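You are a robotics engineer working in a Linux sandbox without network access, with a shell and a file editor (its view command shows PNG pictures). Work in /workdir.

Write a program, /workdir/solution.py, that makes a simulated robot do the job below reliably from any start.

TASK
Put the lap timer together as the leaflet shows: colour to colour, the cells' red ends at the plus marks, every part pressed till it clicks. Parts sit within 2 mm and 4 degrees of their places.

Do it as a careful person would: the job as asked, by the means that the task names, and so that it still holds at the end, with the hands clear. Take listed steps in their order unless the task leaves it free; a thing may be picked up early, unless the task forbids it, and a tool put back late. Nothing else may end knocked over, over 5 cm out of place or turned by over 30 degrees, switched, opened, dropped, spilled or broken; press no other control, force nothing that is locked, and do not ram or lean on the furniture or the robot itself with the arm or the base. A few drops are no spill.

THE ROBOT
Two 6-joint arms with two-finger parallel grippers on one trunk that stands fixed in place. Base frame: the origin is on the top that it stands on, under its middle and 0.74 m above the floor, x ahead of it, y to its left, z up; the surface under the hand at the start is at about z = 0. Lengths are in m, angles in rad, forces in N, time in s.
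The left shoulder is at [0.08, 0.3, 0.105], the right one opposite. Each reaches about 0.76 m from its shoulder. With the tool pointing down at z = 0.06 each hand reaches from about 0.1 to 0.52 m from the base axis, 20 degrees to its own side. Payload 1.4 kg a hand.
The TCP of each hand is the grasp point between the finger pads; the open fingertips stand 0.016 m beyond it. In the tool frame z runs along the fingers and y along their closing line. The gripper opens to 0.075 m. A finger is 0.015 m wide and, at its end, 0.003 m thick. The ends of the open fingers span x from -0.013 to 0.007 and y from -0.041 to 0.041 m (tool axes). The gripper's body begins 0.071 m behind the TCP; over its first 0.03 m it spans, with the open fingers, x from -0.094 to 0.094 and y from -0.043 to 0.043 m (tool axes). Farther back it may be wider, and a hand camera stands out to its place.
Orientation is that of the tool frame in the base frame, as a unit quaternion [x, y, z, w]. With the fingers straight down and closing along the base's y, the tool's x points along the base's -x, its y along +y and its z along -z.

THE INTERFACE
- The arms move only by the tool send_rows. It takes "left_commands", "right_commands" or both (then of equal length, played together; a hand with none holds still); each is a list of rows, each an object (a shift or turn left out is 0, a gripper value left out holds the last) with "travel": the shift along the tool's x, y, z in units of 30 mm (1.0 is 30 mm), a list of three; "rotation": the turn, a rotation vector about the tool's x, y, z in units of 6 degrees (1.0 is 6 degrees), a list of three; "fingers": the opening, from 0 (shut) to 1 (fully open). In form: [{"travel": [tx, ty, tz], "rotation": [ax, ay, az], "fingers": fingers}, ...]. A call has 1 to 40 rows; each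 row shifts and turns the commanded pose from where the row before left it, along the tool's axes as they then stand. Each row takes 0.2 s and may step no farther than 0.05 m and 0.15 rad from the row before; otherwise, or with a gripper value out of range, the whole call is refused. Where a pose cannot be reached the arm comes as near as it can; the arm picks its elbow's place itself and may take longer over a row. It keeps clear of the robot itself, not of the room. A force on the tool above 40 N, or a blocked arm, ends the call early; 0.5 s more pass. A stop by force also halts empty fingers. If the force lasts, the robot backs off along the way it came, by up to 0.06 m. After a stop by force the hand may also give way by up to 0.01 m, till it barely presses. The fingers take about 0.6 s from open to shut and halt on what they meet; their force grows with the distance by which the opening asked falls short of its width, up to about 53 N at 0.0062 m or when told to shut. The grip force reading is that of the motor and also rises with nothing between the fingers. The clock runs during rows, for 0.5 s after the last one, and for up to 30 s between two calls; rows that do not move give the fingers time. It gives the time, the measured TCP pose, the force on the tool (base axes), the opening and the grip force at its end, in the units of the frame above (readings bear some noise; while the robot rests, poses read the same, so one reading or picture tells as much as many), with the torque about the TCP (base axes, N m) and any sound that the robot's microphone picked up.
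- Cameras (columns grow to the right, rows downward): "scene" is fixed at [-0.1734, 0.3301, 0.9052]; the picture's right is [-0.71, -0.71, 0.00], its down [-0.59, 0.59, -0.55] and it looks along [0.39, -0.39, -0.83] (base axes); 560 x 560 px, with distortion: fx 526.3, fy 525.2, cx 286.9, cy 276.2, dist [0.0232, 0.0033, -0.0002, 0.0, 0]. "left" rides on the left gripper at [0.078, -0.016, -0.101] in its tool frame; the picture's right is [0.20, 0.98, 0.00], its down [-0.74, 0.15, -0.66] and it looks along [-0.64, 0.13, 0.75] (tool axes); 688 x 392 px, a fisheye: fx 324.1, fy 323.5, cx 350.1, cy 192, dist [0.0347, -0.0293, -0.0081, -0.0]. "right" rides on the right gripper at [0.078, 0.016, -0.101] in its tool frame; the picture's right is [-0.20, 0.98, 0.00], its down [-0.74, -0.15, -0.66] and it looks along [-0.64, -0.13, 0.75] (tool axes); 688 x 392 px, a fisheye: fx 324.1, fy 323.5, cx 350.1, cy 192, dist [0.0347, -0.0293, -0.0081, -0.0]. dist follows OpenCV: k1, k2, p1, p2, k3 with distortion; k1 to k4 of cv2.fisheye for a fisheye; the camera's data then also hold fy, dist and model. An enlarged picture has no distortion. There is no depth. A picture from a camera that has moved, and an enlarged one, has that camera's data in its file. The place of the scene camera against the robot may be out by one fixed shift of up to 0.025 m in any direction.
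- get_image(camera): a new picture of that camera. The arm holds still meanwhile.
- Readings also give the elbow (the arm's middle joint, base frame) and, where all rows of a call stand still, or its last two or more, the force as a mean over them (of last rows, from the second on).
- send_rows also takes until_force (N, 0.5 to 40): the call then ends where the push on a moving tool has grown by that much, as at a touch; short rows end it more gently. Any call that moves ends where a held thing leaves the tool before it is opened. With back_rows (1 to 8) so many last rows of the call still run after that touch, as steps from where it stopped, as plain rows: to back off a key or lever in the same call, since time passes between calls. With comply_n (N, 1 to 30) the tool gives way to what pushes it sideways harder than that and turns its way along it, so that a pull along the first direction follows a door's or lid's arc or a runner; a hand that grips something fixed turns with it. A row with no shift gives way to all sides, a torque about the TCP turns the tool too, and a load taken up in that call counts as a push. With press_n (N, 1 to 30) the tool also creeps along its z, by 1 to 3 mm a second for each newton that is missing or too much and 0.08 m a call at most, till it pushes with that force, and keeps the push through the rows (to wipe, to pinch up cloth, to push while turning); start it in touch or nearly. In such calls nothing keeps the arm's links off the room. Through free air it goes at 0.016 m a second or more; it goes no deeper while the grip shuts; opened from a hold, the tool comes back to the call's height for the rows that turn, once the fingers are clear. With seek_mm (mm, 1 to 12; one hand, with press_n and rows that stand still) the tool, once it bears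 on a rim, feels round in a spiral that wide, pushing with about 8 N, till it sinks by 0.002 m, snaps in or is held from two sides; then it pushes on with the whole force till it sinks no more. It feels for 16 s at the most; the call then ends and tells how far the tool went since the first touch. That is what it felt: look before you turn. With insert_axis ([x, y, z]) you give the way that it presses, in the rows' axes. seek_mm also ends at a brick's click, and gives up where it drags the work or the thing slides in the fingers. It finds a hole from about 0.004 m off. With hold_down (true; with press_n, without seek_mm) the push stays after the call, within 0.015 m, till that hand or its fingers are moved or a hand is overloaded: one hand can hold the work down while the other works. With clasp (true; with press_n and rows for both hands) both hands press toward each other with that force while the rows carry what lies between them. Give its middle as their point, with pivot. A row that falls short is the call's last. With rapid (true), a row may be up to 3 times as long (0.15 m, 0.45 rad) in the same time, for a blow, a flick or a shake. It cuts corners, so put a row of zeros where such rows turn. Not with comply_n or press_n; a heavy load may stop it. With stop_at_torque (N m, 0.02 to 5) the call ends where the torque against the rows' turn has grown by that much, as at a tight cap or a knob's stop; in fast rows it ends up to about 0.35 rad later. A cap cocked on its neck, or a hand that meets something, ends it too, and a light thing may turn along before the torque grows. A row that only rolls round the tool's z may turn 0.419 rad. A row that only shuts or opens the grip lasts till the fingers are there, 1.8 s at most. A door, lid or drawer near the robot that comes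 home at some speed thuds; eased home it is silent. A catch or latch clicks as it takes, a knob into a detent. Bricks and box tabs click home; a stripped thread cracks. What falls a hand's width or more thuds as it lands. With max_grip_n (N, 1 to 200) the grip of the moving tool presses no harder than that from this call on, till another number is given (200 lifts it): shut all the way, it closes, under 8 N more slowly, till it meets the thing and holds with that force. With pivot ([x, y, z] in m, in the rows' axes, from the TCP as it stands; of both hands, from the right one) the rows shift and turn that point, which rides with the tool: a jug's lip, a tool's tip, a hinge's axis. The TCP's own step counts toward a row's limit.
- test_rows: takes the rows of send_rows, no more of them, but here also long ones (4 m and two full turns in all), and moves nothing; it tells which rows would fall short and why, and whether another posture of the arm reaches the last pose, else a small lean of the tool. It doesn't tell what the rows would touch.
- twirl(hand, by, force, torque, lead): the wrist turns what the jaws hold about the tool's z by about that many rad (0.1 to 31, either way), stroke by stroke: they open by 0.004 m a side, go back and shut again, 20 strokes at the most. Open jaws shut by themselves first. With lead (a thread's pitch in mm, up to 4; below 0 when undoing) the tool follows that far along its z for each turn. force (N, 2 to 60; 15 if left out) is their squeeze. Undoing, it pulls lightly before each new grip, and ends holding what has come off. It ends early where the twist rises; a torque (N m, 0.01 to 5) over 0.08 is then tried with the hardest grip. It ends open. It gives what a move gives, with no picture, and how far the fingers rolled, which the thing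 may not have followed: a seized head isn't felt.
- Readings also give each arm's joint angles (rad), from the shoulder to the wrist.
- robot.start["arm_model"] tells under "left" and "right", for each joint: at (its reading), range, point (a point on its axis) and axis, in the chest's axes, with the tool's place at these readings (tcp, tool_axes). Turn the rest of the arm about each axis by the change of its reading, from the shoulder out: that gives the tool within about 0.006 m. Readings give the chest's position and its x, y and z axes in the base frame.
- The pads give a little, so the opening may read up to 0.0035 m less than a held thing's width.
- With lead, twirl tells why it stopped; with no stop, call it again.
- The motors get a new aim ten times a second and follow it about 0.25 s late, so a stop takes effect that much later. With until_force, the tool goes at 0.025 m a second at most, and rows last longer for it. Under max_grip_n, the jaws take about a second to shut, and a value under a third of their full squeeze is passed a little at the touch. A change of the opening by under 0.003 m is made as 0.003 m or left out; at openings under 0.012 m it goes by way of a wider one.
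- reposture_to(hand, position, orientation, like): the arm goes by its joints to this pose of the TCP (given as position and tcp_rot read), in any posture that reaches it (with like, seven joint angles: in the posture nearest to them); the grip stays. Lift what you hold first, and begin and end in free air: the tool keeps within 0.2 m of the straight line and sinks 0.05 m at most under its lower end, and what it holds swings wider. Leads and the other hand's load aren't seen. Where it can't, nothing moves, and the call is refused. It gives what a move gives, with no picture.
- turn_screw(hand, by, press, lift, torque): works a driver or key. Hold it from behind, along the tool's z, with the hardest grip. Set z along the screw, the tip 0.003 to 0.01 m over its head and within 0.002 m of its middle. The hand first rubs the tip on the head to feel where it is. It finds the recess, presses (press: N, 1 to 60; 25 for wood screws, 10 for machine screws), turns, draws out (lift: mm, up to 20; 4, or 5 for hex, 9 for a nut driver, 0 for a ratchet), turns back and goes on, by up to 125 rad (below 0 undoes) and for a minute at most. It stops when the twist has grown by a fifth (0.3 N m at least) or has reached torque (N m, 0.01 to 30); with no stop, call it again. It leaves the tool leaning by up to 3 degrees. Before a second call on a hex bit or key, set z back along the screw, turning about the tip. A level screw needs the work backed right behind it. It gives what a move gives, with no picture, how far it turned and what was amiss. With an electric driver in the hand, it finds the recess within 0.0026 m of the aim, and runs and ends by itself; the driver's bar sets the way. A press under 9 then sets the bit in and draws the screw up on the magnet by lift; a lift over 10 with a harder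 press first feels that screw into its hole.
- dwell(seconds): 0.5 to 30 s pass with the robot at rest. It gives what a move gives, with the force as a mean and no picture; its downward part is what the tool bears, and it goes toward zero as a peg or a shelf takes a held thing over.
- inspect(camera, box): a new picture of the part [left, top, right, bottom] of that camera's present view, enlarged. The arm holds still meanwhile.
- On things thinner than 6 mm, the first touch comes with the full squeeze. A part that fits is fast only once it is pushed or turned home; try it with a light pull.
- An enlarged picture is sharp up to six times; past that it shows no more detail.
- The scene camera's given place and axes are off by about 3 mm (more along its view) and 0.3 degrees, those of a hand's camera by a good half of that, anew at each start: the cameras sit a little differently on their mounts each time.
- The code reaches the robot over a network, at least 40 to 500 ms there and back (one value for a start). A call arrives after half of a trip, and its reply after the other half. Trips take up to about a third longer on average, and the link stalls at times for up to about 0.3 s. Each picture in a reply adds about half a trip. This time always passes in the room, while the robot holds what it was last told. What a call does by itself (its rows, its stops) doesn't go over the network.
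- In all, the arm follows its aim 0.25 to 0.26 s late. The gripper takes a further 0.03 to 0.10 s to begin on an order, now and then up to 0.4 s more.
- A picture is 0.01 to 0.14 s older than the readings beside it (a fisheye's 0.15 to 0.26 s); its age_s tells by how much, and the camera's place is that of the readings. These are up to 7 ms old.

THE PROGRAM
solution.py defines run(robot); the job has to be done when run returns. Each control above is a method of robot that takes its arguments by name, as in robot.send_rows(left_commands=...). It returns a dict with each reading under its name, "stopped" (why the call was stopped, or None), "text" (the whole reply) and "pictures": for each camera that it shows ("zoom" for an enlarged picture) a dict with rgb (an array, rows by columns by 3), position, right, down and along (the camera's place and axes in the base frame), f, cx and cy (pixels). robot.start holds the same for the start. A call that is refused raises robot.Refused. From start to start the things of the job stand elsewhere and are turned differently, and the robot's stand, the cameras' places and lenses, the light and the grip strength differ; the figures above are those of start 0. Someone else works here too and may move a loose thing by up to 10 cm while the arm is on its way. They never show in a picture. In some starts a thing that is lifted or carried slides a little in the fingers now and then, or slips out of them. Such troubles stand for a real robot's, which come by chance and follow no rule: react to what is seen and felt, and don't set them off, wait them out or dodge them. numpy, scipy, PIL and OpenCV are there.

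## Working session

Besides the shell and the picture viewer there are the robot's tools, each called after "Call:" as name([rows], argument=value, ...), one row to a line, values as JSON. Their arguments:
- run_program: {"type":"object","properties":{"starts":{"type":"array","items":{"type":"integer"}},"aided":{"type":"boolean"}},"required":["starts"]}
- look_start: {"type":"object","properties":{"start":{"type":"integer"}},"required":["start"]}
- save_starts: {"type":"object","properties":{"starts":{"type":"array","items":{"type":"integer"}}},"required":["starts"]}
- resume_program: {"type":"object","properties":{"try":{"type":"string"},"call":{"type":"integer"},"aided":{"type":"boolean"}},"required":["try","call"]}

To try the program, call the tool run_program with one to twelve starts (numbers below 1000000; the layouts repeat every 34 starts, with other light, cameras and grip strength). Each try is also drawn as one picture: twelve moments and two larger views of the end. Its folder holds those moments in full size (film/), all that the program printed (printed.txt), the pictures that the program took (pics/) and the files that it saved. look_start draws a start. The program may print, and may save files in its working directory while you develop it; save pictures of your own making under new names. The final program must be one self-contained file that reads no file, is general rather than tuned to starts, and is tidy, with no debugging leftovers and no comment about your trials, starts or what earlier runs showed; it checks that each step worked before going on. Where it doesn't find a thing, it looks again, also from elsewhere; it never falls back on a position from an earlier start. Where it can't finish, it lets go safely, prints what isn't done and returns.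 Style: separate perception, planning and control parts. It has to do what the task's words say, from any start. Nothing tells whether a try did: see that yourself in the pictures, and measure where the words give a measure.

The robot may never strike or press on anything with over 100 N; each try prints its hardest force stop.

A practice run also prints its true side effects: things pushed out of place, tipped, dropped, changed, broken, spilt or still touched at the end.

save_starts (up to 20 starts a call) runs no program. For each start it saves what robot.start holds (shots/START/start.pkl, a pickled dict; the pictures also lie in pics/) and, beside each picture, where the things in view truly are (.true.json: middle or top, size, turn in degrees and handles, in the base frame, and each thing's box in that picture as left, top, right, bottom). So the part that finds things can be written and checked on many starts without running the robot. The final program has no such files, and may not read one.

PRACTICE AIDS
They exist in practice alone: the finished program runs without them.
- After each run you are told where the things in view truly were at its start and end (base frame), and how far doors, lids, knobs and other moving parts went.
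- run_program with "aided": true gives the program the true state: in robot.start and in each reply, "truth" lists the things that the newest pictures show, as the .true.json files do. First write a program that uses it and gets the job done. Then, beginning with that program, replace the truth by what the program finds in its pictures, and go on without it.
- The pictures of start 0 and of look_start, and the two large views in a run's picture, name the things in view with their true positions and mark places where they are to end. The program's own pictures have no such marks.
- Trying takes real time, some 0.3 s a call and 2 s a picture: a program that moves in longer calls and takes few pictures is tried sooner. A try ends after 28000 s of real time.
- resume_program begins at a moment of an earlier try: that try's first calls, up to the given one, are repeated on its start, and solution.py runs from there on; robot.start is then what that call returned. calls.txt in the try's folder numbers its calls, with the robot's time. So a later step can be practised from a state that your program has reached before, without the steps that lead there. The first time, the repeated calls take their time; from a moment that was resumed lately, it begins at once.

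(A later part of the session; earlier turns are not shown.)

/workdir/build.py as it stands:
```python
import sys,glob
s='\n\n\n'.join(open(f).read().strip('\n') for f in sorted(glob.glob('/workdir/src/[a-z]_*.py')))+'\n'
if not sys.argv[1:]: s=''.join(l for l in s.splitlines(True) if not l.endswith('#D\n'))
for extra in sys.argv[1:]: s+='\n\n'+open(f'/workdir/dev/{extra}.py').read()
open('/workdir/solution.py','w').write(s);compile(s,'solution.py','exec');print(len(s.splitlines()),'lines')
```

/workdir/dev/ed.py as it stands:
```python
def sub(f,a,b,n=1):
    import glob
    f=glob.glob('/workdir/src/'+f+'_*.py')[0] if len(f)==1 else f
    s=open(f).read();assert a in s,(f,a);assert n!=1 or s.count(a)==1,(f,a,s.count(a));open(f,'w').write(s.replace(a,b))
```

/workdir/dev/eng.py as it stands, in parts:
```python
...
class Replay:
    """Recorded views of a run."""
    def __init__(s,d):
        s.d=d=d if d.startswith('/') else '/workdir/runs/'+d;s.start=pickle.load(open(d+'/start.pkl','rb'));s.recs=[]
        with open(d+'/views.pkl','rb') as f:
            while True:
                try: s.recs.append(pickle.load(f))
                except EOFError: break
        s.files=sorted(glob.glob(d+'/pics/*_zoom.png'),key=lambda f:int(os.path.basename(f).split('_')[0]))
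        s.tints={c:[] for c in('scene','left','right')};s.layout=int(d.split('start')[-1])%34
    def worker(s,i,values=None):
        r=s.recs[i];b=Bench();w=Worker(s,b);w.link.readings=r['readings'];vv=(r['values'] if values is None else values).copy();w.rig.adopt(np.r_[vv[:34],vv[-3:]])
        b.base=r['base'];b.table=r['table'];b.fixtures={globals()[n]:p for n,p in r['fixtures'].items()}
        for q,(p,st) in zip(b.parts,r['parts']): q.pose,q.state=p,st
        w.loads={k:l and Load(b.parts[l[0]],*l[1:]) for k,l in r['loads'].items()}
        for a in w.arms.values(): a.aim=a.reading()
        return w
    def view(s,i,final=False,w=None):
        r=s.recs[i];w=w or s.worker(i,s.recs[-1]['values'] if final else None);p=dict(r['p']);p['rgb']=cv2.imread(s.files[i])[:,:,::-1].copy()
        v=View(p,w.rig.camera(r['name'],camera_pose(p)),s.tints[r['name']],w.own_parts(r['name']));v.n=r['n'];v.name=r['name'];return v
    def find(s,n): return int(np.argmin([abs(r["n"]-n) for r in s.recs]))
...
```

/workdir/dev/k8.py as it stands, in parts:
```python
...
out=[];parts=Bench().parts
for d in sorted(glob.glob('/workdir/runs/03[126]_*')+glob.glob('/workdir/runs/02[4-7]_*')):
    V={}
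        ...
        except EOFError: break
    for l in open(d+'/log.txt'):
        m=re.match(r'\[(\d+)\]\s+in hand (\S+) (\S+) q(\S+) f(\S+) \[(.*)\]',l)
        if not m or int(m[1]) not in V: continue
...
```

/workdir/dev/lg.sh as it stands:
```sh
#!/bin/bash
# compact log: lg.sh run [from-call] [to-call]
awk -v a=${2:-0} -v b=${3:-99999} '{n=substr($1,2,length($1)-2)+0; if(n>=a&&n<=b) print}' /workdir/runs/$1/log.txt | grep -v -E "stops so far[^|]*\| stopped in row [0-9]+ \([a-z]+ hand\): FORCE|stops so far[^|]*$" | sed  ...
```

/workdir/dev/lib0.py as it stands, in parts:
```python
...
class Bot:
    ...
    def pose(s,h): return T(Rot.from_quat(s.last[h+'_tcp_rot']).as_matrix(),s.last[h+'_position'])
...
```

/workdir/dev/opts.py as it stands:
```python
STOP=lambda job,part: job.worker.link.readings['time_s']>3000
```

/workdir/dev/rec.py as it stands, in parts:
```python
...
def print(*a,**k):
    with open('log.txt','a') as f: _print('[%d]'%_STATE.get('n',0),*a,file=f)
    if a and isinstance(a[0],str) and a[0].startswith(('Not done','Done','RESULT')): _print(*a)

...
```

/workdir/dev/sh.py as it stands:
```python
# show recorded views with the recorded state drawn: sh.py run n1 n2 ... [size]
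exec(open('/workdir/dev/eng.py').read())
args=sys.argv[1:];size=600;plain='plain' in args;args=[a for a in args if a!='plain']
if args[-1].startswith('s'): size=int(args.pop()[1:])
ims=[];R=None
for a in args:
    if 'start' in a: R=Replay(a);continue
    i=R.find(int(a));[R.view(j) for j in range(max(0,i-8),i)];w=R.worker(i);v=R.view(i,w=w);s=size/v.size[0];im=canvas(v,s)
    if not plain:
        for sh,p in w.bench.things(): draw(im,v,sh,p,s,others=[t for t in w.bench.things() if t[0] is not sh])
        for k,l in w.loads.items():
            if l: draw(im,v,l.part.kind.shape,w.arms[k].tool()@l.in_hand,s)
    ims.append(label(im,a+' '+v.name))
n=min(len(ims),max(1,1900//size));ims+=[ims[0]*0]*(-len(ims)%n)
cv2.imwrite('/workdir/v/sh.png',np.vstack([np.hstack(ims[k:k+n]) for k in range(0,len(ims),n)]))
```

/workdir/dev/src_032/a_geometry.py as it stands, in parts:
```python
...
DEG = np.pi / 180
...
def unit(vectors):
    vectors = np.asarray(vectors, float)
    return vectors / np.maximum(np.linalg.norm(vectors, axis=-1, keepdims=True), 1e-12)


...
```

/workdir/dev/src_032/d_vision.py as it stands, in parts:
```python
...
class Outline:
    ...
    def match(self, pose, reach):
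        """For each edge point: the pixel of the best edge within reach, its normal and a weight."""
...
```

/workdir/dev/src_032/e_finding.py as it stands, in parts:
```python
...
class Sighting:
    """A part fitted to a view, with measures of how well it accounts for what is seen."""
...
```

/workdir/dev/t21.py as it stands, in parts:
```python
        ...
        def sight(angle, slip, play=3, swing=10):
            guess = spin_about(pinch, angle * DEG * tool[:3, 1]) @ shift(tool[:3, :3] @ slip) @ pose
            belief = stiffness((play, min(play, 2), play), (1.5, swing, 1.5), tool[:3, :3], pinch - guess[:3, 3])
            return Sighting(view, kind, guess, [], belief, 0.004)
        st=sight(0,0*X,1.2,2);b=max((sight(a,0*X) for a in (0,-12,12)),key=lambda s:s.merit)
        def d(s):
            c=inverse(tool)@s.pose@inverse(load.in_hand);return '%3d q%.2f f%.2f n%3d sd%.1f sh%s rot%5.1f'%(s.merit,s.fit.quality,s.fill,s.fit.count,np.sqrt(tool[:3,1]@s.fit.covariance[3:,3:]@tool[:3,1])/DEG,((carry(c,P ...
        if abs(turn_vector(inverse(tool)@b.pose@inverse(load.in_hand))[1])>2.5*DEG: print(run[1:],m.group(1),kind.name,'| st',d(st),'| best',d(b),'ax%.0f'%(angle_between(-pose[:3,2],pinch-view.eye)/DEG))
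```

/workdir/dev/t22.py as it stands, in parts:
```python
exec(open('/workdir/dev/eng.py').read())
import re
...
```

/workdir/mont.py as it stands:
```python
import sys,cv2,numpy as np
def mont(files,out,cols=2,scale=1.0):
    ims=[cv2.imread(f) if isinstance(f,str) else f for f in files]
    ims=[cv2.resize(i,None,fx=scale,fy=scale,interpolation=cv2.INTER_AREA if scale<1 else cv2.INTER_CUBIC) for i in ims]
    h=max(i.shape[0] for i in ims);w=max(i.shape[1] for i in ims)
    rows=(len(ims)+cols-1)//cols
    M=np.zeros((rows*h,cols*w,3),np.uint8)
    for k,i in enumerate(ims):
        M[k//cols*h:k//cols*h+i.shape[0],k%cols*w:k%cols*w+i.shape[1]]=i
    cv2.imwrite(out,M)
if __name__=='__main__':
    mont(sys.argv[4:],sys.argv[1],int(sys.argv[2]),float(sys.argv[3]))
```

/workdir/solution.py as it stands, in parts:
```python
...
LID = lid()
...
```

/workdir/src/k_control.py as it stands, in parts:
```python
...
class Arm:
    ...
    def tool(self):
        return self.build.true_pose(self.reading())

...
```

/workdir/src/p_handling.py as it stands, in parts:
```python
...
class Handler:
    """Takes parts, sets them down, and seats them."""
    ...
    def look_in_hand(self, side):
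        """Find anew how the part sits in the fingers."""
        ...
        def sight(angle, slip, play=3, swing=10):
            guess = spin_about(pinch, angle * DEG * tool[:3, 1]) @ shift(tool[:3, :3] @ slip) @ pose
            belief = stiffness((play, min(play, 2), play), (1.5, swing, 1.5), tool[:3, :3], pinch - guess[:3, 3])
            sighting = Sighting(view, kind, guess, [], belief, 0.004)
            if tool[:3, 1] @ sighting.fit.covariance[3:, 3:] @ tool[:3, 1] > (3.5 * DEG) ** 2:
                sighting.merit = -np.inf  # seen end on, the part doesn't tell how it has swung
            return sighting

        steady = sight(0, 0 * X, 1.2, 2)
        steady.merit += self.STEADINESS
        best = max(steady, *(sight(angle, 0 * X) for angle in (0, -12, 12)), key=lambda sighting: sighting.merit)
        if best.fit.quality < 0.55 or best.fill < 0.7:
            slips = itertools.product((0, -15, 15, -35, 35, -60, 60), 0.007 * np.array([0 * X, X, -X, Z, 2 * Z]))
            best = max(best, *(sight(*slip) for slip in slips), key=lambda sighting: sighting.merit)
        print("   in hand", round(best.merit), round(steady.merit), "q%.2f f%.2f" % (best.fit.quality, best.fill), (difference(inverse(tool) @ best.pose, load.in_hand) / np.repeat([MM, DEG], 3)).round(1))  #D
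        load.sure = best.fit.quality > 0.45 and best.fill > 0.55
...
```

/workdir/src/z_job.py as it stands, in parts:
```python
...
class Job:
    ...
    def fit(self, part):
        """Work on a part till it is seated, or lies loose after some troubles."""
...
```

```bash
cd /workdir && python - <<'E'
exec(open('/workdir/dev/ed.py').read())
sub('p','''            sighting = Sighting(view, kind, guess, [], belief, 0.004)
            if tool[:3, 1] @ sighting.fit.covariance[3:, 3:] @ tool[:3, 1] > (3.5 * DEG) ** 2:
                sighting.merit = -np.inf  # seen end on, the part doesn't tell how it has swung
            return sighting

        steady = sight(0, 0 * X, 1.2, 2)
        steady.merit += self.STEADINESS
        best = max(steady, *(sight(angle, 0 * X) for angle in (0, -12, 12)), key=lambda sighting: sighting.merit)
        if best.fit.quality < 0.55 or best.fill < 0.7:
            slips = itertools.product((0, -15, 15, -35, 35, -60, 60), 0.007 * np.array([0 * X, X, -X, Z, 2 * Z]))
            best = max(best, *(sight(*slip) for slip in slips), key=lambda sighting: sighting.merit)
''','''            return Sighting(view, kind, guess, [], belief, 0.004)

        def merit(sighting):
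            """Seen end on, the part doesn't tell how it has swung."""
            if sighting is steady:
                return sighting.merit + self.STEADINESS
            end_on = kind.round and abs(unit(pinch - view.eye) @ sighting.pose[:3, 2]) > np.cos(12 * DEG)
            vague = tool[:3, 1] @ sighting.fit.covariance[3:, 3:] @ tool[:3, 1] > (3.5 * DEG) ** 2
            return -np.inf if end_on or vague else sighting.merit

        steady = sight(0, 0 * X, 1.2, 2)
        best = max(steady, *(sight(angle, 0 * X) for angle in (0, -12, 12)), key=merit)
        if best.fit.quality < 0.55 or best.fill < 0.7:
            slips = itertools.product((0, -15, 15, -35, 35, -60, 60), 0.007 * np.array([0 * X, X, -X, Z, 2 * Z]))
            best = max(best, *(sight(*slip) for slip in slips), key=merit)
''')
E
cat dev/eng.py | head -50; cat > dev/k9.py <<'E'
exec(open('/workdir/dev/eng.py').read())
np.set_printoptions(precision=1,suppress=True,linewidth=160)
import re,glob
for d in sorted(glob.glob('/workdir/runs/03[126]_*')+glob.glob('/workdir/runs/02[4-7]_*')):
    R=None
    if not os.path.exists(d+'/views.pkl'): continue
    for l in open(d+'/log.txt'):
        m=re.match(r'\[(\d+)\]\s+in hand (\S+) (\S+) q(\S+) f(\S+) \[(.*)\]',l)
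        if not m or abs(float(m[6].split()[4]))<6: continue
        try:
            R=R or Replay(os.path.basename(d));i=R.find(int(m[1]));[R.view(j) for j in range(max(0,i-8),i)];w=R.worker(i);v=R.view(i,w=w)
        except Exception as e: print('skip',d,repr(e)[:60]);continue
        w.view=lambda *a:v;h=Handler(w,None);side=v.name
        print(d[-12:],w.loads[side].part.kind.name,' '.join(l.split()),end='\n      ->');h.look_in_hand(side)
E
python dev/k9.py 2>&1 | cut -c1-130
```

```text
import sys,glob,os,pickle,json,time
sys.path.insert(0,'/workdir')
for _f in sorted(glob.glob('/workdir/src/[a-y]_*.py')): exec(compile(open(_f).read(),_f,'exec'))
from mont import mont
np.set_printoptions(suppress=True,linewidth=160,precision=3)
def cam_of(p):
    R=np.array([p['right'],p['down'],p['along']]).T
    u,_,v=np.linalg.svd(R);return pose_of(u@v,p['position'])
def tcp_of(last,h): return pose_of(Rotation.from_quat(last[h+'_tcp_rot']).as_matrix(),last[h+'_position'])
def loadrun(d):
    d='/workdir/runs/'+d
    L=pickle.load(open(d+'/log.pkl','rb'));F=sorted(f for f in glob.glob(d+'/pics/*.png') if not os.path.basename(f).startswith('000'))
    assert len(L)==len(F),(len(L),len(F))
    for l,f in zip(L,F): l['p']['rgb']=cv2.imread(f)[:,:,::-1].copy();l['file']=f
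    return L
def gains_of(d,c): return white_balance(cv2.imread(f'/workdir/runs/{d}/pics/000_{c}.png')[:,:,::-1])
def canvas(view,s=1):
    im=np.clip(view.rgb*255,0,255).astype(np.uint8)[:,:,::-1].copy()
    return cv2.resize(im,None,fx=s,fy=s,interpolation=cv2.INTER_CUBIC) if s!=1 else im
def draw(im,view,shape,pose,s=1,col=None,others=(),count=400):
    o=Outline(view,shape,pose,others,count)
    if len(o.points)==0: return im
    px,_=o.place(pose);f,n,w=o.match(pose,3)
    for p,ww,cr in zip(px,w,o.crease):
        cv2.circle(im,tuple((((p+.5)*s-.5)*16).astype(int).tolist()),int(16*1.0),col or ((255,255,0) if ww>.3 else (255,0,255)),-1,cv2.LINE_AA,4)
    return im
class Replay:
    """Recorded views of a run."""
    def __init__(s,d):
        s.d=d=d if d.startswith('/') else '/workdir/runs/'+d;s.start=pickle.load(open(d+'/start.pkl','rb'));s.recs=[]
        with open(d+'/views.pkl','rb') as f:
            while True:
                try: s.recs.append(pickle.load(f))
                except EOFError: break
        s.files=sorted(glob.glob(d+'/pics/*_zoom.png'),key=lambda f:int(os.path.basename(f).split('_')[0]))
        s.tints={c:[] for c in('scene','left','right')};s.layout=int(d.split('start')[-1])%34
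    def worker(s,i,values=None):
        r=s.recs[i];b=Bench();w=Worker(s,b);w.link.readings=r['readings'];vv=(r['values'] if values is None else values).copy();w.rig.adopt(np.r_[vv[:34],vv[-3:]])
        b.base=r['base'];b.table=r['table'];b.fixtures={globals()[n]:p for n,p in r['fixtures'].items()}
        for q,(p,st) in zip(b.parts,r['parts']): q.pose,q.state=p,st
        w.loads={k:l and Load(b.parts[l[0]],*l[1:]) for k,l in r['loads'].items()}
        for a in w.arms.values(): a.aim=a.reading()
        return w
    def view(s,i,final=False,w=None):
        r=s.recs[i];w=w or s.worker(i,s.recs[-1]['values'] if final else None);p=dict(r['p']);p['rgb']=cv2.imread(s.files[i])[:,:,::-1].copy()
        v=View(p,w.rig.camera(r['name'],camera_pose(p)),s.tints[r['name']],w.own_parts(r['name']));v.n=r['n'];v.name=r['name'];return v
    def find(s,n): return int(np.argmin([abs(r["n"]-n) for r in s.recs]))
def label(im,t,y=16,sc=.55):
    cv2.putText(im,t,(3,y),0,sc,(0,0,0),4,cv2.LINE_AA);cv2.putText(im,t,(3,y),0,sc,(255,255,255),1,cv2.LINE_AA);return im
def small(im,n): return cv2.resize(im,(n,n),interpolation=cv2.INTER_AREA)
/024_start17 red receiver [205] in hand 371 256 q0.70 f0.82 [ 1.3 0.4 3.7 -0.1 14.1 0.1]
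      ->   in hand 370 211 q0.70 f0.82 [ 1.3  0.4  3.7 -0.1 14.1  0.1]
/024_start17 green aerial [689] in hand 313 57 q0.67 f0.98 [ 6.7 1.3 4.4 -0.1 8.6 -0.1]
      ->   in hand 18 18 q0.13 f0.86 [ 0.1  0.3 -0.   0.   0.2  0. ]
/024_start18 green receiver [161] in hand 366 276 q0.69 f0.80 [ 0.7 0.9 9.4 0.3 14.3 -0.2]
      ->   in hand 364 236 q0.68 f0.80 [ 0.7  0.9  9.4  0.3 14.3 -0.2]
/024_start18 green receiver [201] in hand 404 301 q0.75 f0.79 [ 0.3 1.2 9. -0.1 14.3 0.1]
      ->   in hand 403 261 q0.75 f0.79 [ 0.3  1.2  9.  -0.1 14.3  0.1]
/024_start18 red aerial [629] in hand 277 14 q0.59 f0.98 [ 5.2 1.7 3.8 -0.1 7.5 -0. ]
      ->   in hand -24 -24 q0.13 f0.79 [ 0.3  0.3  0.3 -0.1 -0.  -0.1]
/024_start21 red receiver [120] in hand 353 305 q0.66 f0.81 [-0.3 0.5 9.1 0.2 14.4 0. ]
      ->   in hand 343 250 q0.65 f0.81 [-0.3  0.5  9.1  0.2 14.4  0. ]
/024_start21 processor [438] in hand 400 105 q0.51 f0.83 [ 3.1 -0.7 2. 0. 13.6 -0.2]
      ->   in hand 313 65 q0.48 f0.77 [ 3.2 -0.8  2.2 -0.1 14.5  0.1]
/024_start22 yellow aerial [562] in hand 213 198 q0.46 f0.96 [ 9.7 -0.8 6.5 0.1 11.6 0.1]
      ->   in hand 159 159 q0.35 f0.90 [-0.6 -0.6 -0.5  0.  -0.2 -0. ]
/025_start24 green receiver [103] in hand 392 232 q0.70 f0.80 [ 2.3 0.7 3.7 -0.1 14.1 0.1]
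      ->   in hand 393 193 q0.70 f0.80 [ 2.3  0.7  3.7 -0.1 14.   0.1]
/025_start24 yellow aerial [713] in hand 234 201 q0.59 f0.92 [10. -0.1 14.9 -0.1 14.7 -0.1]
      ->   in hand 160 160 q0.45 f0.77 [-0.1 -0.8  0.   0.  -0.1  0. ]
/025_start25 yellow receiver [97] in hand 484 365 q0.69 f0.98 [ 1.8 -0.2 6.4 -0.1 17.2 0.1]
      ->   in hand 483 250 q0.69 f0.98 [ 1.8 -0.2  6.4 -0.1 17.2  0.1]
/025_start25 processor [494] in hand 716 555 q0.70 f0.95 [ -1.8 0.9 1. 0.2 -11.3 -1.8]
      ->   in hand 713 510 q0.69 f0.95 [ -1.8   0.9   1.    0.2 -11.3  -1.8]
/025_start25 green aerial [679] in hand 346 314 q0.88 f0.95 [ 7.4 0.2 5.3 -0. 8.7 -0. ]
      ->   in hand 274 274 q0.59 f0.87 [-0.7 -0.  -0.6  0.  -0.6  0. ]
/025_start26 green aerial [601] in hand 320 262 q0.80 f0.97 [ 8.7 0.2 11. -0.2 12.4 -0.1]
      ->   in hand 222 222 q0.53 f0.84 [-0.3 -0.6 -0.2  0.1 -0.3  0.1]
/025_start27 knob [756] in hand 108 45 q0.56 f0.61 [-10.6 -0.8 3.5 0.4 -30.5 0.1]
      ->   in hand 392 392 q0.78 f0.97 [ 0.3  0.8 -0.1 -0.5  0.6 -0.1]
/025_start27 knob [766] in hand 372 294 q0.76 f0.94 [10. 1.3 -2.1 -0.7 33.7 -0.3]
      ->   in hand 387 248 q0.76 f0.97 [10.   1.3 -2.1 -0.6 33.6 -0.3]
/027_start29 green aerial [781] in hand 211 143 q0.54 f0.92 [ 8.8 -1. 8.4 -0.1 11.1 -0.1]
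      ->   in hand 102 102 q0.33 f0.81 [ 0.3 -1.   0.4  0.2  0.   0.2]
/027_start30 yellow receiver [101] in hand 493 276 q0.68 f0.99 [ 2. -0.4 1.5 0.2 12.4 -0.1]
      ->   in hand 494 219 q0.68 f1.00 [ 1.6 -0.4  2.   0.  12.1 -0.1]
/027_start41 processor [444] in hand 212 172 q0.58 f0.97 [ 0.7 0.4 0.8 0.2 9.9 -0.1]
      ->   in hand 215 139 q0.58 f0.97 [ 0.7  0.4  0.8  0.2  9.9 -0.1]
/031_start64 yellow receiver [122] in hand 552 155 q0.81 f0.97 [ 1.8 1.5 3.3 -0.1 14.3 0. ]
      ->   in hand 549 116 q0.81 f0.97 [ 1.8  1.5  3.3 -0.1 14.3  0. ]
/031_start64 blue aerial [609] in hand 800 153 q0.76 f0.89 [ 0.1 0.5 -1. -0. -12.9 0.1]
      ->   in hand 799 107 q0.76 f0.89 [  0.1   0.5  -1.   -0.  -12.9   0.1]
/031_start64 red aerial [677] in hand 212 15 q0.44 f0.96 [11.1 2. 6.2 0.1 13.1 0.1]
      ->   in hand -25 -25 q0.09 f0.78 [ 0.3 -0.2  0.4 -0.   0.5 -0. ]
/031_start67 cell [499] in hand 1161 919 q0.89 f0.98 [ 0.8 -0.5 1.4 1. -6.8 -1.6]
      ->   in hand 1158 869 q0.89 f0.98 [ 0.8 -0.5  1.4  1.  -6.7 -1.6]
/031_start93 yellow receiver [97] in hand 349 163 q0.54 f0.95 [ 0.6 0.8 2.1 -0.1 11.5 0.4]
      ->   in hand 348 130 q0.54 f0.95 [ 0.6  0.8  2.1 -0.1 11.5  0.4]
/031_start93 green aerial [579] in hand 337 115 q0.70 f0.97 [6.3 1.4 3.6 0. 7.3 0.1]
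      ->   in hand 81 81 q0.25 f0.89 [0.1 0.9 0.1 0.2 0.7 0.2]
032_start104 green aerial [676] in hand 277 247 q0.60 f0.98 [10.6 0.1 8.8 -0.1 13.2 -0.1]
      ->   in hand 208 208 q0.41 f0.88 [-0.6  0.1 -0.9  0.  -0.7  0.1]
032_start104 blue aerial [763] in hand 306 267 q0.68 f0.98 [10. 1.7 7.3 -0.4 11.3 -0.3]
      ->   in hand 230 230 q0.48 f0.88 [-0.4  0.9 -0.6 -0.1 -0.7 -0. ]
032_start105 yellow receiver [244] in hand 301 192 q0.51 f0.91 [ 2. -0.2 7.4 0.2 13.8 0.1]
      ->   in hand 301 161 q0.51 f0.91 [ 2.  -0.2  7.4  0.2 13.8  0.1]
032_start105 yellow receiver [591] in hand 251 196 q0.44 f0.87 [-10.6 -1.9 11.5 0.6 -18.7 -0.8]
      ->   in hand 253 157 q0.44 f0.87 [-10.6  -1.9  11.4   0.6 -18.7  -0.8]
032_start105 processor [726] in hand 215 100 q0.40 f0.75 [ 2. -0.7 0.6 -0.2 10.8 -0.1]
      ->   in hand 197 60 q0.46 f0.94 [ 1.4 -0.6 -1.4 -0.2  5.7  0. ]
032_start105 green aerial [894] in hand 283 176 q0.61 f0.97 [ 9.7 -0.7 7.7 -0. 12.3 -0. ]
      ->   in hand 207 135 q0.42 f0.90 [ 2.  -0.9  0.9 -0.   2.8  0. ]
032_start105 green aerial [937] in hand 254 197 q0.52 f0.97 [ 9.9 -1.1 8.1 0.1 12.4 0.1]
      ->   in hand 208 157 q0.42 f0.89 [ 2.2 -1.   0.6 -0.   2.5  0. ]
032_start106 green aerial [758] in hand 299 220 q0.69 f0.99 [ 8.8 -0.1 6.7 -0. 11.1 -0. ]
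      ->   in hand 182 182 q0.39 f0.93 [-0.1 -0.4  0.   0.1  0.6  0.1]
032_start106 green aerial [803] in hand 248 127 q0.53 f0.96 [11.8 0.2 7.9 0. 14.9 0. ]
      ->   in hand 84 84 q0.22 f0.89 [-0.3  0.2 -0.2 -0.  -0.  -0. ]
032_start106 green aerial [846] in hand 229 180 q0.47 f0.99 [ 8.5 -0.4 7.7 -0. 10.8 -0. ]
      ->   in hand 223 136 q0.43 f0.89 [-1.5  0.5 -2.5 -0.4 -2.5 -0.5]
032_start111 processor [416] in hand 295 167 q0.37 f0.92 [11.2 -0.3 -0.2 -0. 35. -0.2]
      ->   in hand 276 118 q0.35 f0.92 [11.  -0.1 -0.   0.  34.7 -0.1]
032_start116 blue aerial [614] in hand 218 72 q0.45 f0.98 [12.2 -0.2 10. 0. 16. 0. ]
      ->   in hand 89 17 q0.23 f0.89 [ 1.3 -0.4  1.1 -0.   3.   0. ]
032_start117 yellow aerial [571] in hand 306 303 q0.71 f0.95 [12.3 1.3 10.5 -0.2 15.1 -0.2]
      ->   in hand 296 251 q0.57 f0.83 [ 0.1  0.5 -2.6  0.2 -1.1  0.3]
036_start139 green aerial [567] in hand 270 70 q0.59 f0.98 [ 7.5 -1.3 5.5 0.2 10.2 0.1]
      ->   in hand 214 31 q0.45 f0.92 [ 0.2 -1.7 -0.8  0.4  1.4  0.4]
036_start151 processor [486] in hand 243 85 q0.32 f0.85 [ 1.2 0.4 2.3 0.1 16.7 0. ]
      ->   in hand 245 39 q0.33 f0.85 [ 1.2  0.4  2.3  0.1 16.7  0. ]
036_start151 blue aerial [795] in hand 201 200 q0.42 f0.93 [10. 0.3 9.2 -0. 13.4 -0. ]
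      ->   in hand 160 160 q0.35 f0.83 [-0.7  0.4 -1.1  0.1 -0.9  0.1]
```

```bash
cd /workdir && python dev/sh.py 031_start64 122 032_start105 244 024_start18 161 s600 && cp v/sh.png v/sh1.png && python dev/sh.py 031_start64 122 032_start105 244 024_start18 161 plain s600 && python -c "
import cv2,numpy as np
cv2.imwrite('/workdir/v/sh2.png',np.vstack([cv2.imread('/workdir/v/sh1.png'),cv2.imread('/workdir/v/sh.png')]))"; W=150 dev/lg.sh 032_start105 228 318 | grep -v timer; W=150 dev/lg.sh 031_start64 110 135
```

```text
[228] == yellow receiver loose t 451 cpu 112
[234] examine yellow receiver [834, 880, 878, 185, 686, 878, 381] q0.92 f0.97 [-0.3 -0.7 -2.7 -1.5 1.1 -0.1]
[234] take yellow receiver left cost 5.5 tool [0.408 -0.039 0.02] [-0.643 0.004 -0.766] w 0.034 0.048
[242] sank [-1.5 0.6 -1.5 -0.3 -0.1 0.4] width 0.033
[244] in hand 301 192 q0.51 f0.91 [2. -0.2 7.4 0.2 13.8 0.1]
[244] == yellow receiver held t 480 cpu 121
[247] set down left cost 2.9 tool [0.395 -0.033 0.027] [0.342 0. -0.94] up [0. 0. 1.]
[250] == yellow receiver loose t 497 cpu 124
[256] examine yellow receiver [-150, 666, 372, 253, 485, 489, 524] q0.77 f0.90 [-4.5 -5.5 -0.5 -0.9 -0.9 0.7]
[256] take yellow receiver right cost 0.1 tool [0.395 -0.035 0.028] [-0.194 0.006 -0.981] w 0.022 0.036
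[264] sank [0.3 -0. 0.8 0.2 -0.1 0.1] width 0.0208
[266] in hand 641 641 q0.76 f0.89 [-0.9 -0.2 0.9 -0.3 -0.2 -0.5]
[266] == yellow receiver held t 521 cpu 126
[269] seat yellow receiver right cost 0.0 tool [0.284 -0.147 0.045] [-0.176 -0.004 -0.984] w 0.022 0.036
[270] in hand 663 663 q0.79 f0.89 [0.2 0.4 -0.3 -0.3 0.1 0.]
[271] off by [-0.2 -0.5 1.7 -0.3 0.6 -0.1]
[275] above [-0.5 -0.4 8.6 0.1 -0.1 0.]
[276] touch [-1. -0.6 4.2 0.1 0. 0.3] False
[278] send_rows: the right tool went since the first touch: [-0.0005, 0.0012, 0.0001]
[278] seek [-1.4 0.2 3.8 -0.4 -0.2 -0.] False
[279] press 10 [-0.5 -0. 2.9 -0.1 -0.3 -0.1] False
[280] press 16 [-0.8 0.4 -0. -0.1 -0.3 0.] False
[281] press 22 [-1.9 0.1 -0.1 -0.3 -0.2 0.1] False
[283] == yellow receiver placed t 557 cpu 127
[292] prod touch [2.7 -0.3 6.6 -0.3 -1.2 0.1] False
[293] Trouble: the yellow receiver does not click
[293] == yellow receiver placed t 573 cpu 128
[297] examine yellow receiver [316, 357, 321, 291, 349, 349, 231, 226, 357, 349] q0.73 f0.96 [0.4 4.6 0.5 2.3 -3.2 0.1]
[306] prod touch [-0.5 1.1 3.7 0.1 -0.4 -0.4] False
[307] press 10 [-1.3 1. 4. 0.1 -0.2 -0.2] False
[308] press 18 [-1.8 1. 4. 0. -0.2 -0.3] False
[309] press 28 [-2.5 0.7 2.9 0.4 -0.6 -0.2] False
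[310] Trouble: the yellow receiver does not click
[310] == yellow receiver placed t 599 cpu 132
[315] examine yellow receiver [330, 333, 273, 262, 302, 300, 220, 198, 187, 161] q0.66 f0.97 None
[316] Trouble: the yellow receiver is not on its seat
[316] == yellow receiver loose t 605 cpu 135
[112] examine yellow receiver [-10, 847, 870, 627, 56, 808, 623] q0.87 f0.97 [5.3 -6.3 1.5 -1.7 -1.3 -1.4]
[112] take yellow receiver left cost 5.1 tool [0.479 0.469 0.02] [-0.671 0.005 -0.741] w 0.034 0.048
[120] sank [1.6 -0.4 -0.8 -0.1 -0.1 -0.1] width 0.0331
[122] in hand 552 155 q0.81 f0.97 [1.8 1.5 3.3 -0.1 14.3 0.]
[122] == yellow receiver held t 324 cpu 103
[125] set down left cost 3.5 tool [0.49 0.505 0.022] [0.342 0. -0.94] up [0. 0. 1.]
[128] == yellow receiver loose t 338 cpu 106
[132] examine yellow receiver [-61, 876, 522, 473, 651, 871, 568] q1.00 f0.95 [0.7 -6.7 1.2 0.4 1.7 -0.4]
[132] take yellow receiver left cost 0.1 tool [0.492 0.503 0.028] [-0.145 0.007 -0.989] w 0.022 0.036
```

View /workdir/v/sh2.png

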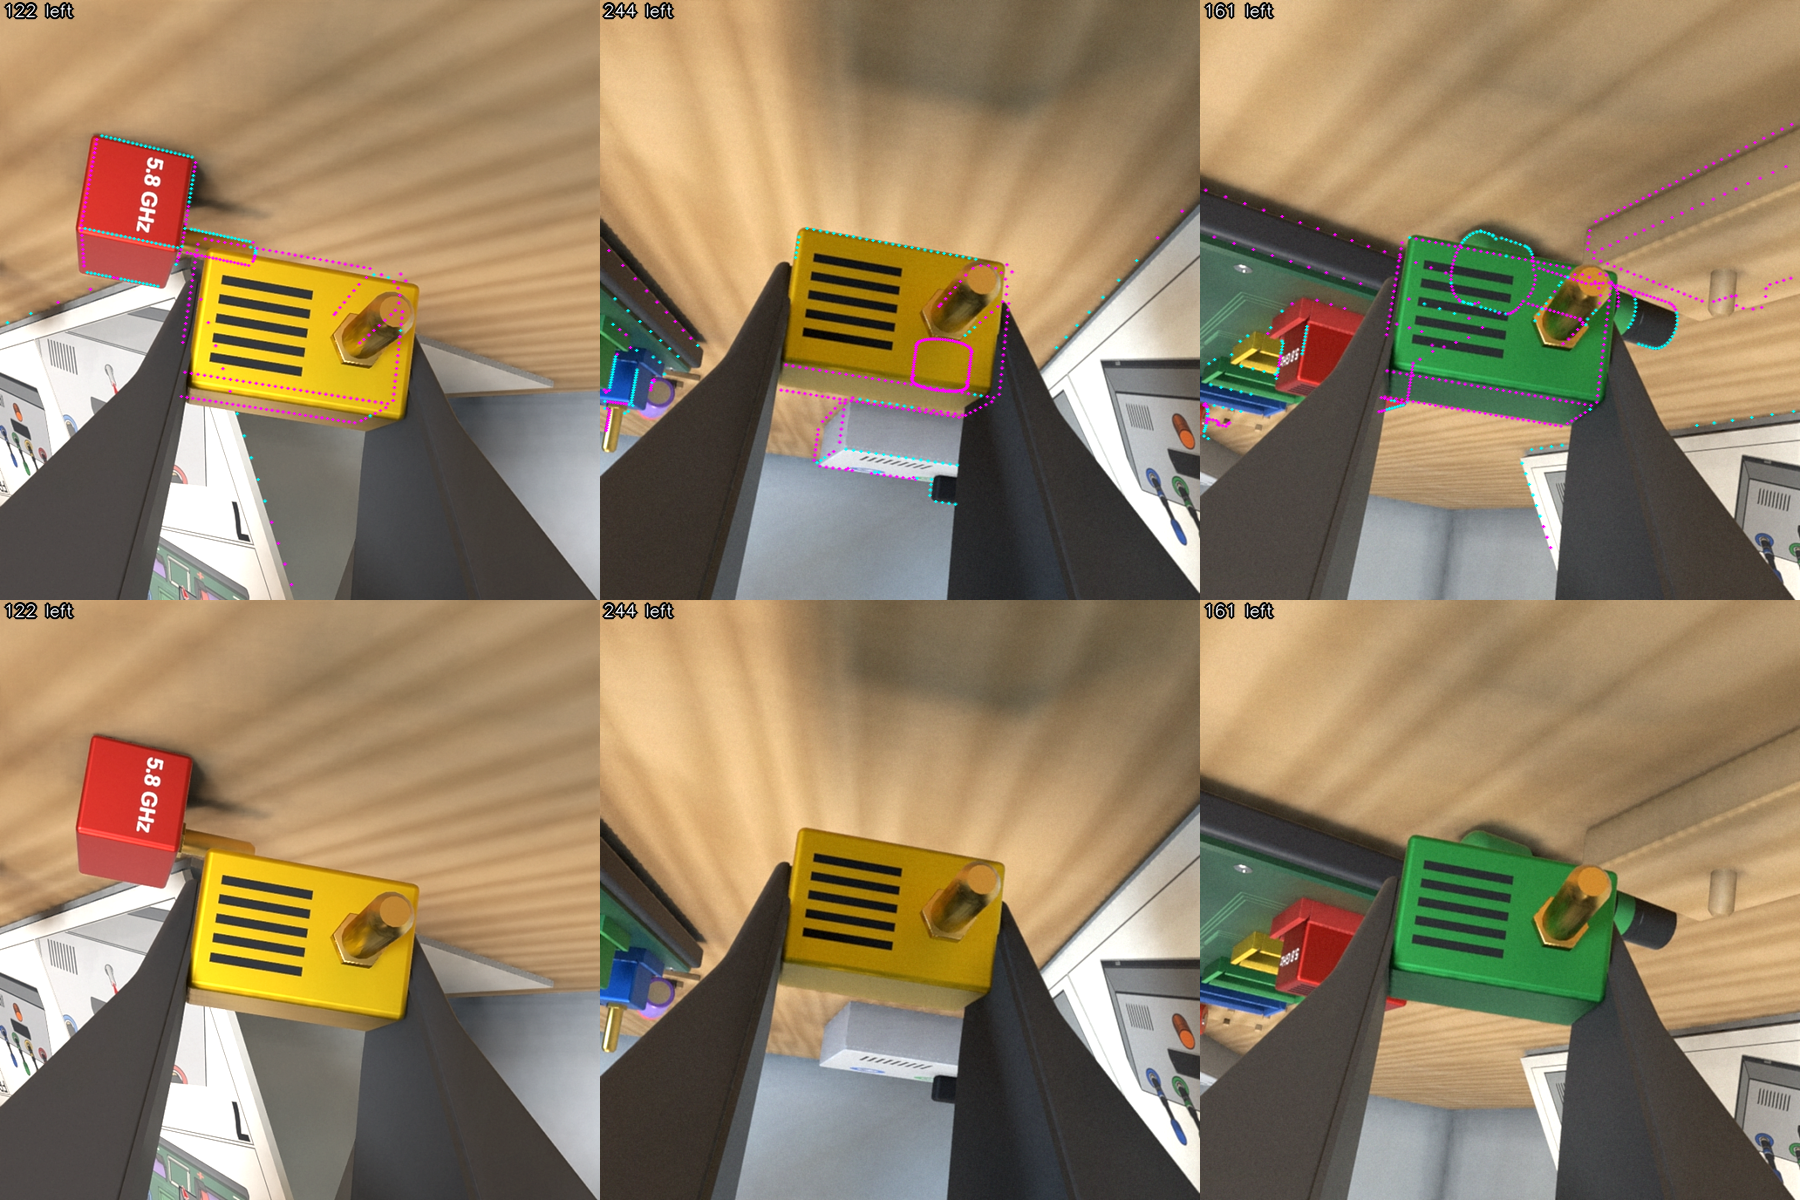

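```bash
cd /workdir && python - <<'E'
exec(open('/workdir/dev/ed.py').read())
sub('p','''            """Seen end on, the part doesn't tell how it has swung."""''','''            """Seen end on, a small part doesn't tell how it has swung."""''')
sub('p','''end_on = kind.round and abs(''','''end_on = kind is not LID and abs(''')
E
python dev/k9.py 2>&1 | grep -A1 -E "receiver|processor" | grep -v "^--" | cut -c1-120; python build.py; awk 'length>120' solution.py | wc -l; grep -c "#D" solution.py; python - <<'E'
import ast,re,collections
s=open('/workdir/solution.py').read();t=ast.parse(s)
names=[n.name for n in ast.walk(t) if isinstance(n,(ast.FunctionDef,ast.ClassDef))]+[x.id for n in t.body if isinstance(n,ast.Assign) for tg in n.targets for x in ast.walk(tg) if isinstance(x,ast.Name)]
c=collections.Counter(re.findall(r'\w+',s))
print([n for n in names if c[n]<2]);print(re.findall(r'print\(.*',s));print(re.findall(r'open\(.*',s)[:5])
E
sed -n 1,40p solution.py
```

```text
/024_start17 red receiver [205] in hand 371 256 q0.70 f0.82 [ 1.3 0.4 3.7 -0.1 14.1 0.1]
      ->   in hand 211 211 q0.43 f0.79 [-1.2  1.  -1.   0.1 -0.   0.1]
/024_start18 green receiver [161] in hand 366 276 q0.69 f0.80 [ 0.7 0.9 9.4 0.3 14.3 -0.2]
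      ->   in hand 236 236 q0.51 f0.73 [ 0.4  1.   0.1  0.2 -0.8 -0.3]
/024_start18 green receiver [201] in hand 404 301 q0.75 f0.79 [ 0.3 1.2 9. -0.1 14.3 0.1]
      ->   in hand 261 261 q0.54 f0.74 [-0.1  1.2  0.   0.1 -0.6  0.2]
/024_start21 red receiver [120] in hand 353 305 q0.66 f0.81 [-0.3 0.5 9.1 0.2 14.4 0. ]
      ->   in hand 250 250 q0.51 f0.76 [-0.7 -0.6  0.   0.  -0.6 -0.2]
/024_start21 processor [438] in hand 400 105 q0.51 f0.83 [ 3.1 -0.7 2. 0. 13.6 -0.2]
      ->   in hand 115 65 q0.34 f0.74 [ 8.1 -0.7 -1.  -0.  21.8  0.1]
/025_start24 green receiver [103] in hand 392 232 q0.70 f0.80 [ 2.3 0.7 3.7 -0.1 14.1 0.1]
      ->   in hand 193 193 q0.45 f0.74 [-0.4  0.7 -0.3  0.   0.3  0. ]
/025_start25 yellow receiver [97] in hand 484 365 q0.69 f0.98 [ 1.8 -0.2 6.4 -0.1 17.2 0.1]
      ->   in hand 318 250 q0.53 f0.82 [-0.3  0.2 -2.5 -0.3 -2.5 -0.2]
/025_start25 processor [494] in hand 716 555 q0.70 f0.95 [ -1.8 0.9 1. 0.2 -11.3 -1.8]
      ->   in hand 713 510 q0.69 f0.95 [ -1.8   0.9   1.    0.2 -11.3  -1.8]
/027_start30 yellow receiver [101] in hand 493 276 q0.68 f0.99 [ 2. -0.4 1.5 0.2 12.4 -0.1]
      ->   in hand 483 219 q0.54 f0.86 [ -0.3  -0.3 -10.5  -0.  -68.   -0.1]
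/027_start41 processor [444] in hand 212 172 q0.58 f0.97 [ 0.7 0.4 0.8 0.2 9.9 -0.1]
      ->   in hand 139 139 q0.62 f0.74 [ 0.5  0.4  0.4  0.4 -0.2 -0.1]
/031_start64 yellow receiver [122] in hand 552 155 q0.81 f0.97 [ 1.8 1.5 3.3 -0.1 14.3 0. ]
      ->   in hand 276 116 q0.55 f0.74 [ 2.9  1.5 -1.  -0.4 -2.3 -0.1]
/031_start93 yellow receiver [97] in hand 349 163 q0.54 f0.95 [ 0.6 0.8 2.1 -0.1 11.5 0.4]
      ->   in hand 266 130 q0.52 f0.75 [ 3.8  0.9  3.7 -0.1 32.8  0.4]
032_start105 yellow receiver [244] in hand 301 192 q0.51 f0.91 [ 2. -0.2 7.4 0.2 13.8 0.1]
      ->   in hand 237 161 q0.49 f0.76 [ 0.6 -0.2  7.3  0.2  1.1  0. ]
032_start105 yellow receiver [591] in hand 251 196 q0.44 f0.87 [-10.6 -1.9 11.5 0.6 -18.7 -0.8]
      ->   in hand 253 157 q0.44 f0.87 [-10.6  -1.9  11.4   0.6 -18.7  -0.8]
032_start105 processor [726] in hand 215 100 q0.40 f0.75 [ 2. -0.7 0.6 -0.2 10.8 -0.1]
      ->   in hand 60 60 q0.67 f0.82 [ 0.  -0.7 -1.2  0.   0.6 -0.1]
032_start111 processor [416] in hand 295 167 q0.37 f0.92 [11.2 -0.3 -0.2 -0. 35. -0.2]
      ->   in hand 276 118 q0.35 f0.92 [11.  -0.1 -0.   0.  34.7 -0.1]
036_start151 processor [486] in hand 243 85 q0.32 f0.85 [ 1.2 0.4 2.3 0.1 16.7 0. ]
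      ->   in hand 100 39 q0.27 f0.81 [10.5  0.4  0.2 -0.  31.8  0.2]
2663 lines
0
0
['run']
['print(f"Stopped because {trouble}.")', 'print(f"Not done: {\', \'.join(undone)}." if undone else "Done: every part has clicked home.")']
[]
"""Puts the lap timer together in the leaflet's order: receivers, cells, processor, lid, aerials, knob.

Perception fits models of the things to enlarged pictures, and learns the errors of the arms' readings from
sightings of the timer's base. Planning picks an arm and a grip for each part, sets the part down for a new grip
where it must, and finds free ways. Control moves the arms, and presses each part till it is heard to click.
"""
import contextlib
import functools
import itertools

import cv2
import numpy as np
from scipy.optimize import least_squares
from scipy.spatial import ConvexHull
from scipy.spatial.transform import Rotation

cv2.setNumThreads(1)

MM = 1e-3
DEG = np.pi / 180
X, Y, Z = np.eye(3)


# ======================================================================================
# Geometry: poses are 4 x 4 matrices, lengths are in m unless a name or note says mm
# ======================================================================================

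def turn(vector):
    return cv2.Rodrigues(np.asarray(vector, float))[0]


def turn_vector(rotation):
    return Rotation.from_matrix(rotation[:3, :3]).as_rotvec()


def pose_of(rotation=np.eye(3), position=(0, 0, 0)):
    pose = np.eye(4)
    pose[:3, :3], pose[:3, 3] = rotation, position
    return pose
```

```bash
cd /workdir && python - <<'E'
exec(open('/workdir/dev/ed.py').read())
sub('p','''            return Sighting(view, kind, guess, [], belief, 0.004)

        def merit(sighting):
            """Seen end on, a small part doesn't tell how it has swung."""
            if sighting is steady:
                return sighting.merit + self.STEADINESS
            end_on = kind is not LID and abs(unit(pinch - view.eye) @ sighting.pose[:3, 2]) > np.cos(12 * DEG)
            vague = tool[:3, 1] @ sighting.fit.covariance[3:, 3:] @ tool[:3, 1] > (3.5 * DEG) ** 2
            return -np.inf if end_on or vague else sighting.merit

        steady = sight(0, 0 * X, 1.2, 2)
        best = max(steady, *(sight(angle, 0 * X) for angle in (0, -12, 12)), key=merit)
''','''            sighting = Sighting(view, kind, guess, [], belief, 0.004)
            if tool[:3, 1] @ sighting.fit.covariance[3:, 3:] @ tool[:3, 1] > (3.5 * DEG) ** 2:
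                sighting.merit = -np.inf  # it doesn't tell how the part has swung
            return sighting

        steady = sight(0, 0 * X, 1.2, 2)
        steady.merit += self.STEADINESS
        best = max(steady, *(sight(angle, 0 * X) for angle in (0, -12, 12)), key=lambda sighting: sighting.merit)
''')
sub('p','''            best = max(best, *(sight(*slip) for slip in slips), key=merit)
''','''            best = max(best, *(sight(*slip) for slip in slips), key=lambda sighting: sighting.merit)
        if kind is not LID and abs(unit(pinch - view.eye) @ best.pose[:3, 2]) > np.cos(12 * DEG):
            best = steady  # a fit is easily drawn to a view from end on, which leaves fewer edges to account for
''')
E
python dev/k9.py 2>&1 | grep -- "->" | awk '{$1=$1};1' | cut -c11-70 | paste - - | column -t -s$'\t'
```

```text
bash: column: command not found
```

```bash
cd /workdir && python dev/k9.py 2>&1 | paste - - | tr -s ' ' | sed -E 's/ in hand [-0-9]+ [-0-9]+ / /g; s/\[ /[/g' | awk '{print substr($0,1,140)}'
```

```text
/024_start17 red receiver [205] q0.70 f0.82 [1.3 0.4 3.7 -0.1 14.1 0.1]	 -> q0.43 f0.79 [-1.2 1. -1. 0.1 -0. 0.1]
/024_start17 green aerial [689] q0.67 f0.98 [6.7 1.3 4.4 -0.1 8.6 -0.1]	 -> q0.13 f0.86 [0.1 0.3 -0. 0. 0.2 0. ]
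/024_start18 green receiver [161] q0.69 f0.80 [0.7 0.9 9.4 0.3 14.3 -0.2]	 -> q0.51 f0.73 [0.4 1. 0.1 0.2 -0.8 -0.3]
/024_start18 green receiver [201] q0.75 f0.79 [0.3 1.2 9. -0.1 14.3 0.1]	 -> q0.54 f0.74 [-0.1 1.2 0. 0.1 -0.6 0.2]
/024_start18 red aerial [629] q0.59 f0.98 [5.2 1.7 3.8 -0.1 7.5 -0. ]	 -> q0.13 f0.79 [0.3 0.3 0.3 -0.1 -0. -0.1]
/024_start21 red receiver [120] q0.66 f0.81 [-0.3 0.5 9.1 0.2 14.4 0. ]	 -> q0.51 f0.76 [-0.7 -0.6 0. 0. -0.6 -0.2]
/024_start21 processor [438] q0.51 f0.83 [3.1 -0.7 2. 0. 13.6 -0.2]	 -> q0.74 f0.56 [-0.1 -0. -0.2 -0.6 -0.2 -0.4]
/024_start22 yellow aerial [562] q0.46 f0.96 [9.7 -0.8 6.5 0.1 11.6 0.1]	 -> q0.35 f0.90 [-0.6 -0.6 -0.5 0. -0.2 -0. ]
/025_start24 green receiver [103] q0.70 f0.80 [2.3 0.7 3.7 -0.1 14.1 0.1]	 -> q0.45 f0.74 [-0.4 0.7 -0.3 0. 0.3 0. ]
/025_start24 yellow aerial [713] q0.59 f0.92 [10. -0.1 14.9 -0.1 14.7 -0.1]	 -> q0.45 f0.77 [-0.1 -0.8 0. 0. -0.1 0. ]
/025_start25 yellow receiver [97] q0.69 f0.98 [1.8 -0.2 6.4 -0.1 17.2 0.1]	 -> q0.42 f0.86 [-0.9 0. -0.3 -0.1 -0.2 0.1]
/025_start25 processor [494] q0.70 f0.95 [-1.8 0.9 1. 0.2 -11.3 -1.8]	 -> q0.69 f0.95 [-1.8 0.9 1. 0.2 -11.3 -1.8]
/025_start25 green aerial [679] q0.88 f0.95 [7.4 0.2 5.3 -0. 8.7 -0. ]	 -> q0.59 f0.87 [-0.7 -0. -0.6 0. -0.6 0. ]
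/025_start26 green aerial [601] q0.80 f0.97 [8.7 0.2 11. -0.2 12.4 -0.1]	 -> q0.53 f0.84 [-0.3 -0.6 -0.2 0.1 -0.3 0.1]
/025_start27 knob [756] q0.56 f0.61 [-10.6 -0.8 3.5 0.4 -30.5 0.1]	 -> q0.78 f0.97 [0.3 0.8 -0.1 -0.5 0.6 -0.1]
/025_start27 knob [766] q0.76 f0.94 [10. 1.3 -2.1 -0.7 33.7 -0.3]	 -> q0.76 f0.97 [10. 1.3 -2.1 -0.6 33.6 -0.3]
/027_start29 green aerial [781] q0.54 f0.92 [8.8 -1. 8.4 -0.1 11.1 -0.1]	 -> q0.33 f0.81 [0.3 -1. 0.4 0.2 0. 0.2]
/027_start30 yellow receiver [101] q0.68 f0.99 [2. -0.4 1.5 0.2 12.4 -0.1]	 -> q0.35 f0.88 [-1.3 -0.3 -0.5 -0.1 -0.2 -0.2]
/027_start41 processor [444] q0.58 f0.97 [0.7 0.4 0.8 0.2 9.9 -0.1]	 -> q0.62 f0.74 [0.5 0.4 0.4 0.4 -0.2 -0.1]
/031_start64 yellow receiver [122] q0.81 f0.97 [1.8 1.5 3.3 -0.1 14.3 0. ]	 -> q0.29 f0.82 [0.5 1.5 0.3 -0.2 -0.3 0.1]
/031_start64 blue aerial [609] q0.76 f0.89 [0.1 0.5 -1. -0. -12.9 0.1]	 -> q0.76 f0.89 [0.1 0.5 -1. -0. -12.9 0.1]
/031_start64 red aerial [677] q0.44 f0.96 [11.1 2. 6.2 0.1 13.1 0.1]	 -> q0.09 f0.78 [0.3 -0.2 0.4 -0. 0.5 -0. ]
/031_start67 cell [499] q0.89 f0.98 [0.8 -0.5 1.4 1. -6.8 -1.6]	 -> q0.89 f0.98 [0.8 -0.5 1.4 1. -6.7 -1.6]
/031_start93 yellow receiver [97] q0.54 f0.95 [0.6 0.8 2.1 -0.1 11.5 0.4]	 -> q0.30 f0.84 [-0.6 0.8 -0.6 -0.1 0.6 0.3]
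/031_start93 green aerial [579] q0.70 f0.97 [6.3 1.4 3.6 0. 7.3 0.1]	 -> q0.25 f0.89 [0.1 0.9 0.1 0.2 0.7 0.2]
032_start104 green aerial [676] q0.60 f0.98 [10.6 0.1 8.8 -0.1 13.2 -0.1]	 -> q0.41 f0.88 [-0.6 0.1 -0.9 0. -0.7 0.1]
032_start104 blue aerial [763] q0.68 f0.98 [10. 1.7 7.3 -0.4 11.3 -0.3]	 -> q0.48 f0.88 [-0.4 0.9 -0.6 -0.1 -0.7 -0. ]
032_start105 yellow receiver [244] q0.51 f0.91 [2. -0.2 7.4 0.2 13.8 0.1]	 -> q0.40 f0.74 [-0.2 -0.9 0.1 0.1 -0.5 -0.2]
032_start105 yellow receiver [591] q0.44 f0.87 [-10.6 -1.9 11.5 0.6 -18.7 -0.8]	 -> q0.44 f0.87 [-10.6 -1.9 11.4 0.6 -18.7 -0.8]
032_start105 processor [726] q0.40 f0.75 [2. -0.7 0.6 -0.2 10.8 -0.1]	 -> q0.67 f0.82 [0. -0.7 -1.2 0. 0.6 -0.1]
032_start105 green aerial [894] q0.61 f0.97 [9.7 -0.7 7.7 -0. 12.3 -0. ]	 -> q0.31 f0.87 [-0.5 -1.1 -0.6 0. -0.1 0.1]
032_start105 green aerial [937] q0.52 f0.97 [9.9 -1.1 8.1 0.1 12.4 0.1]	 -> q0.34 f0.87 [-0. -1. -0.3 -0.1 0.2 -0.1]
032_start106 green aerial [758] q0.69 f0.99 [8.8 -0.1 6.7 -0. 11.1 -0. ]	 -> q0.39 f0.93 [-0.1 -0.4 0. 0.1 0.6 0.1]
032_start106 green aerial [803] q0.53 f0.96 [11.8 0.2 7.9 0. 14.9 0. ]	 -> q0.22 f0.89 [-0.3 0.2 -0.2 -0. -0. -0. ]
032_start106 green aerial [846] q0.47 f0.99 [8.5 -0.4 7.7 -0. 10.8 -0. ]	 -> q0.30 f0.89 [-0.1 0.1 -0.3 -0.1 -0.2 -0.2]
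032_start111 processor [416] q0.37 f0.92 [11.2 -0.3 -0.2 -0. 35. -0.2]	 -> q0.35 f0.92 [11. -0.1 -0. 0. 34.7 -0.1]
032_start116 blue aerial [614] q0.45 f0.98 [12.2 -0.2 10. 0. 16. 0. ]	 -> q0.13 f0.85 [0.2 0. 0.2 -0. 0.1 -0. ]
032_start117 yellow aerial [571] q0.71 f0.95 [12.3 1.3 10.5 -0.2 15.1 -0.2]	 -> q0.50 f0.86 [-0.9 0.6 -1. -0. -0.8 0. ]
036_start139 green aerial [567] q0.59 f0.98 [7.5 -1.3 5.5 0.2 10.2 0.1]	 -> q0.15 f0.85 [-0.2 -0.3 -0.2 -0. 0. -0. ]
036_start151 processor [486] q0.32 f0.85 [1.2 0.4 2.3 0.1 16.7 0. ]	 -> q0.43 f0.86 [0.1 0.1 0. -0.2 0.2 0. ]
036_start151 blue aerial [795] q0.42 f0.93 [10. 0.3 9.2 -0. 13.4 -0. ]	 -> q0.35 f0.83 [-0.7 0.4 -1.1 0.1 -0.9 0.1]
```

```bash
cd /workdir && python build.py && awk 'length>120' solution.py | wc -l && python -m py_compile solution.py && cp solution.py dev/clean_037.py && rm -rf dev/src_037 && cp -r src dev/src_037
```

```text
2661 lines
0
```

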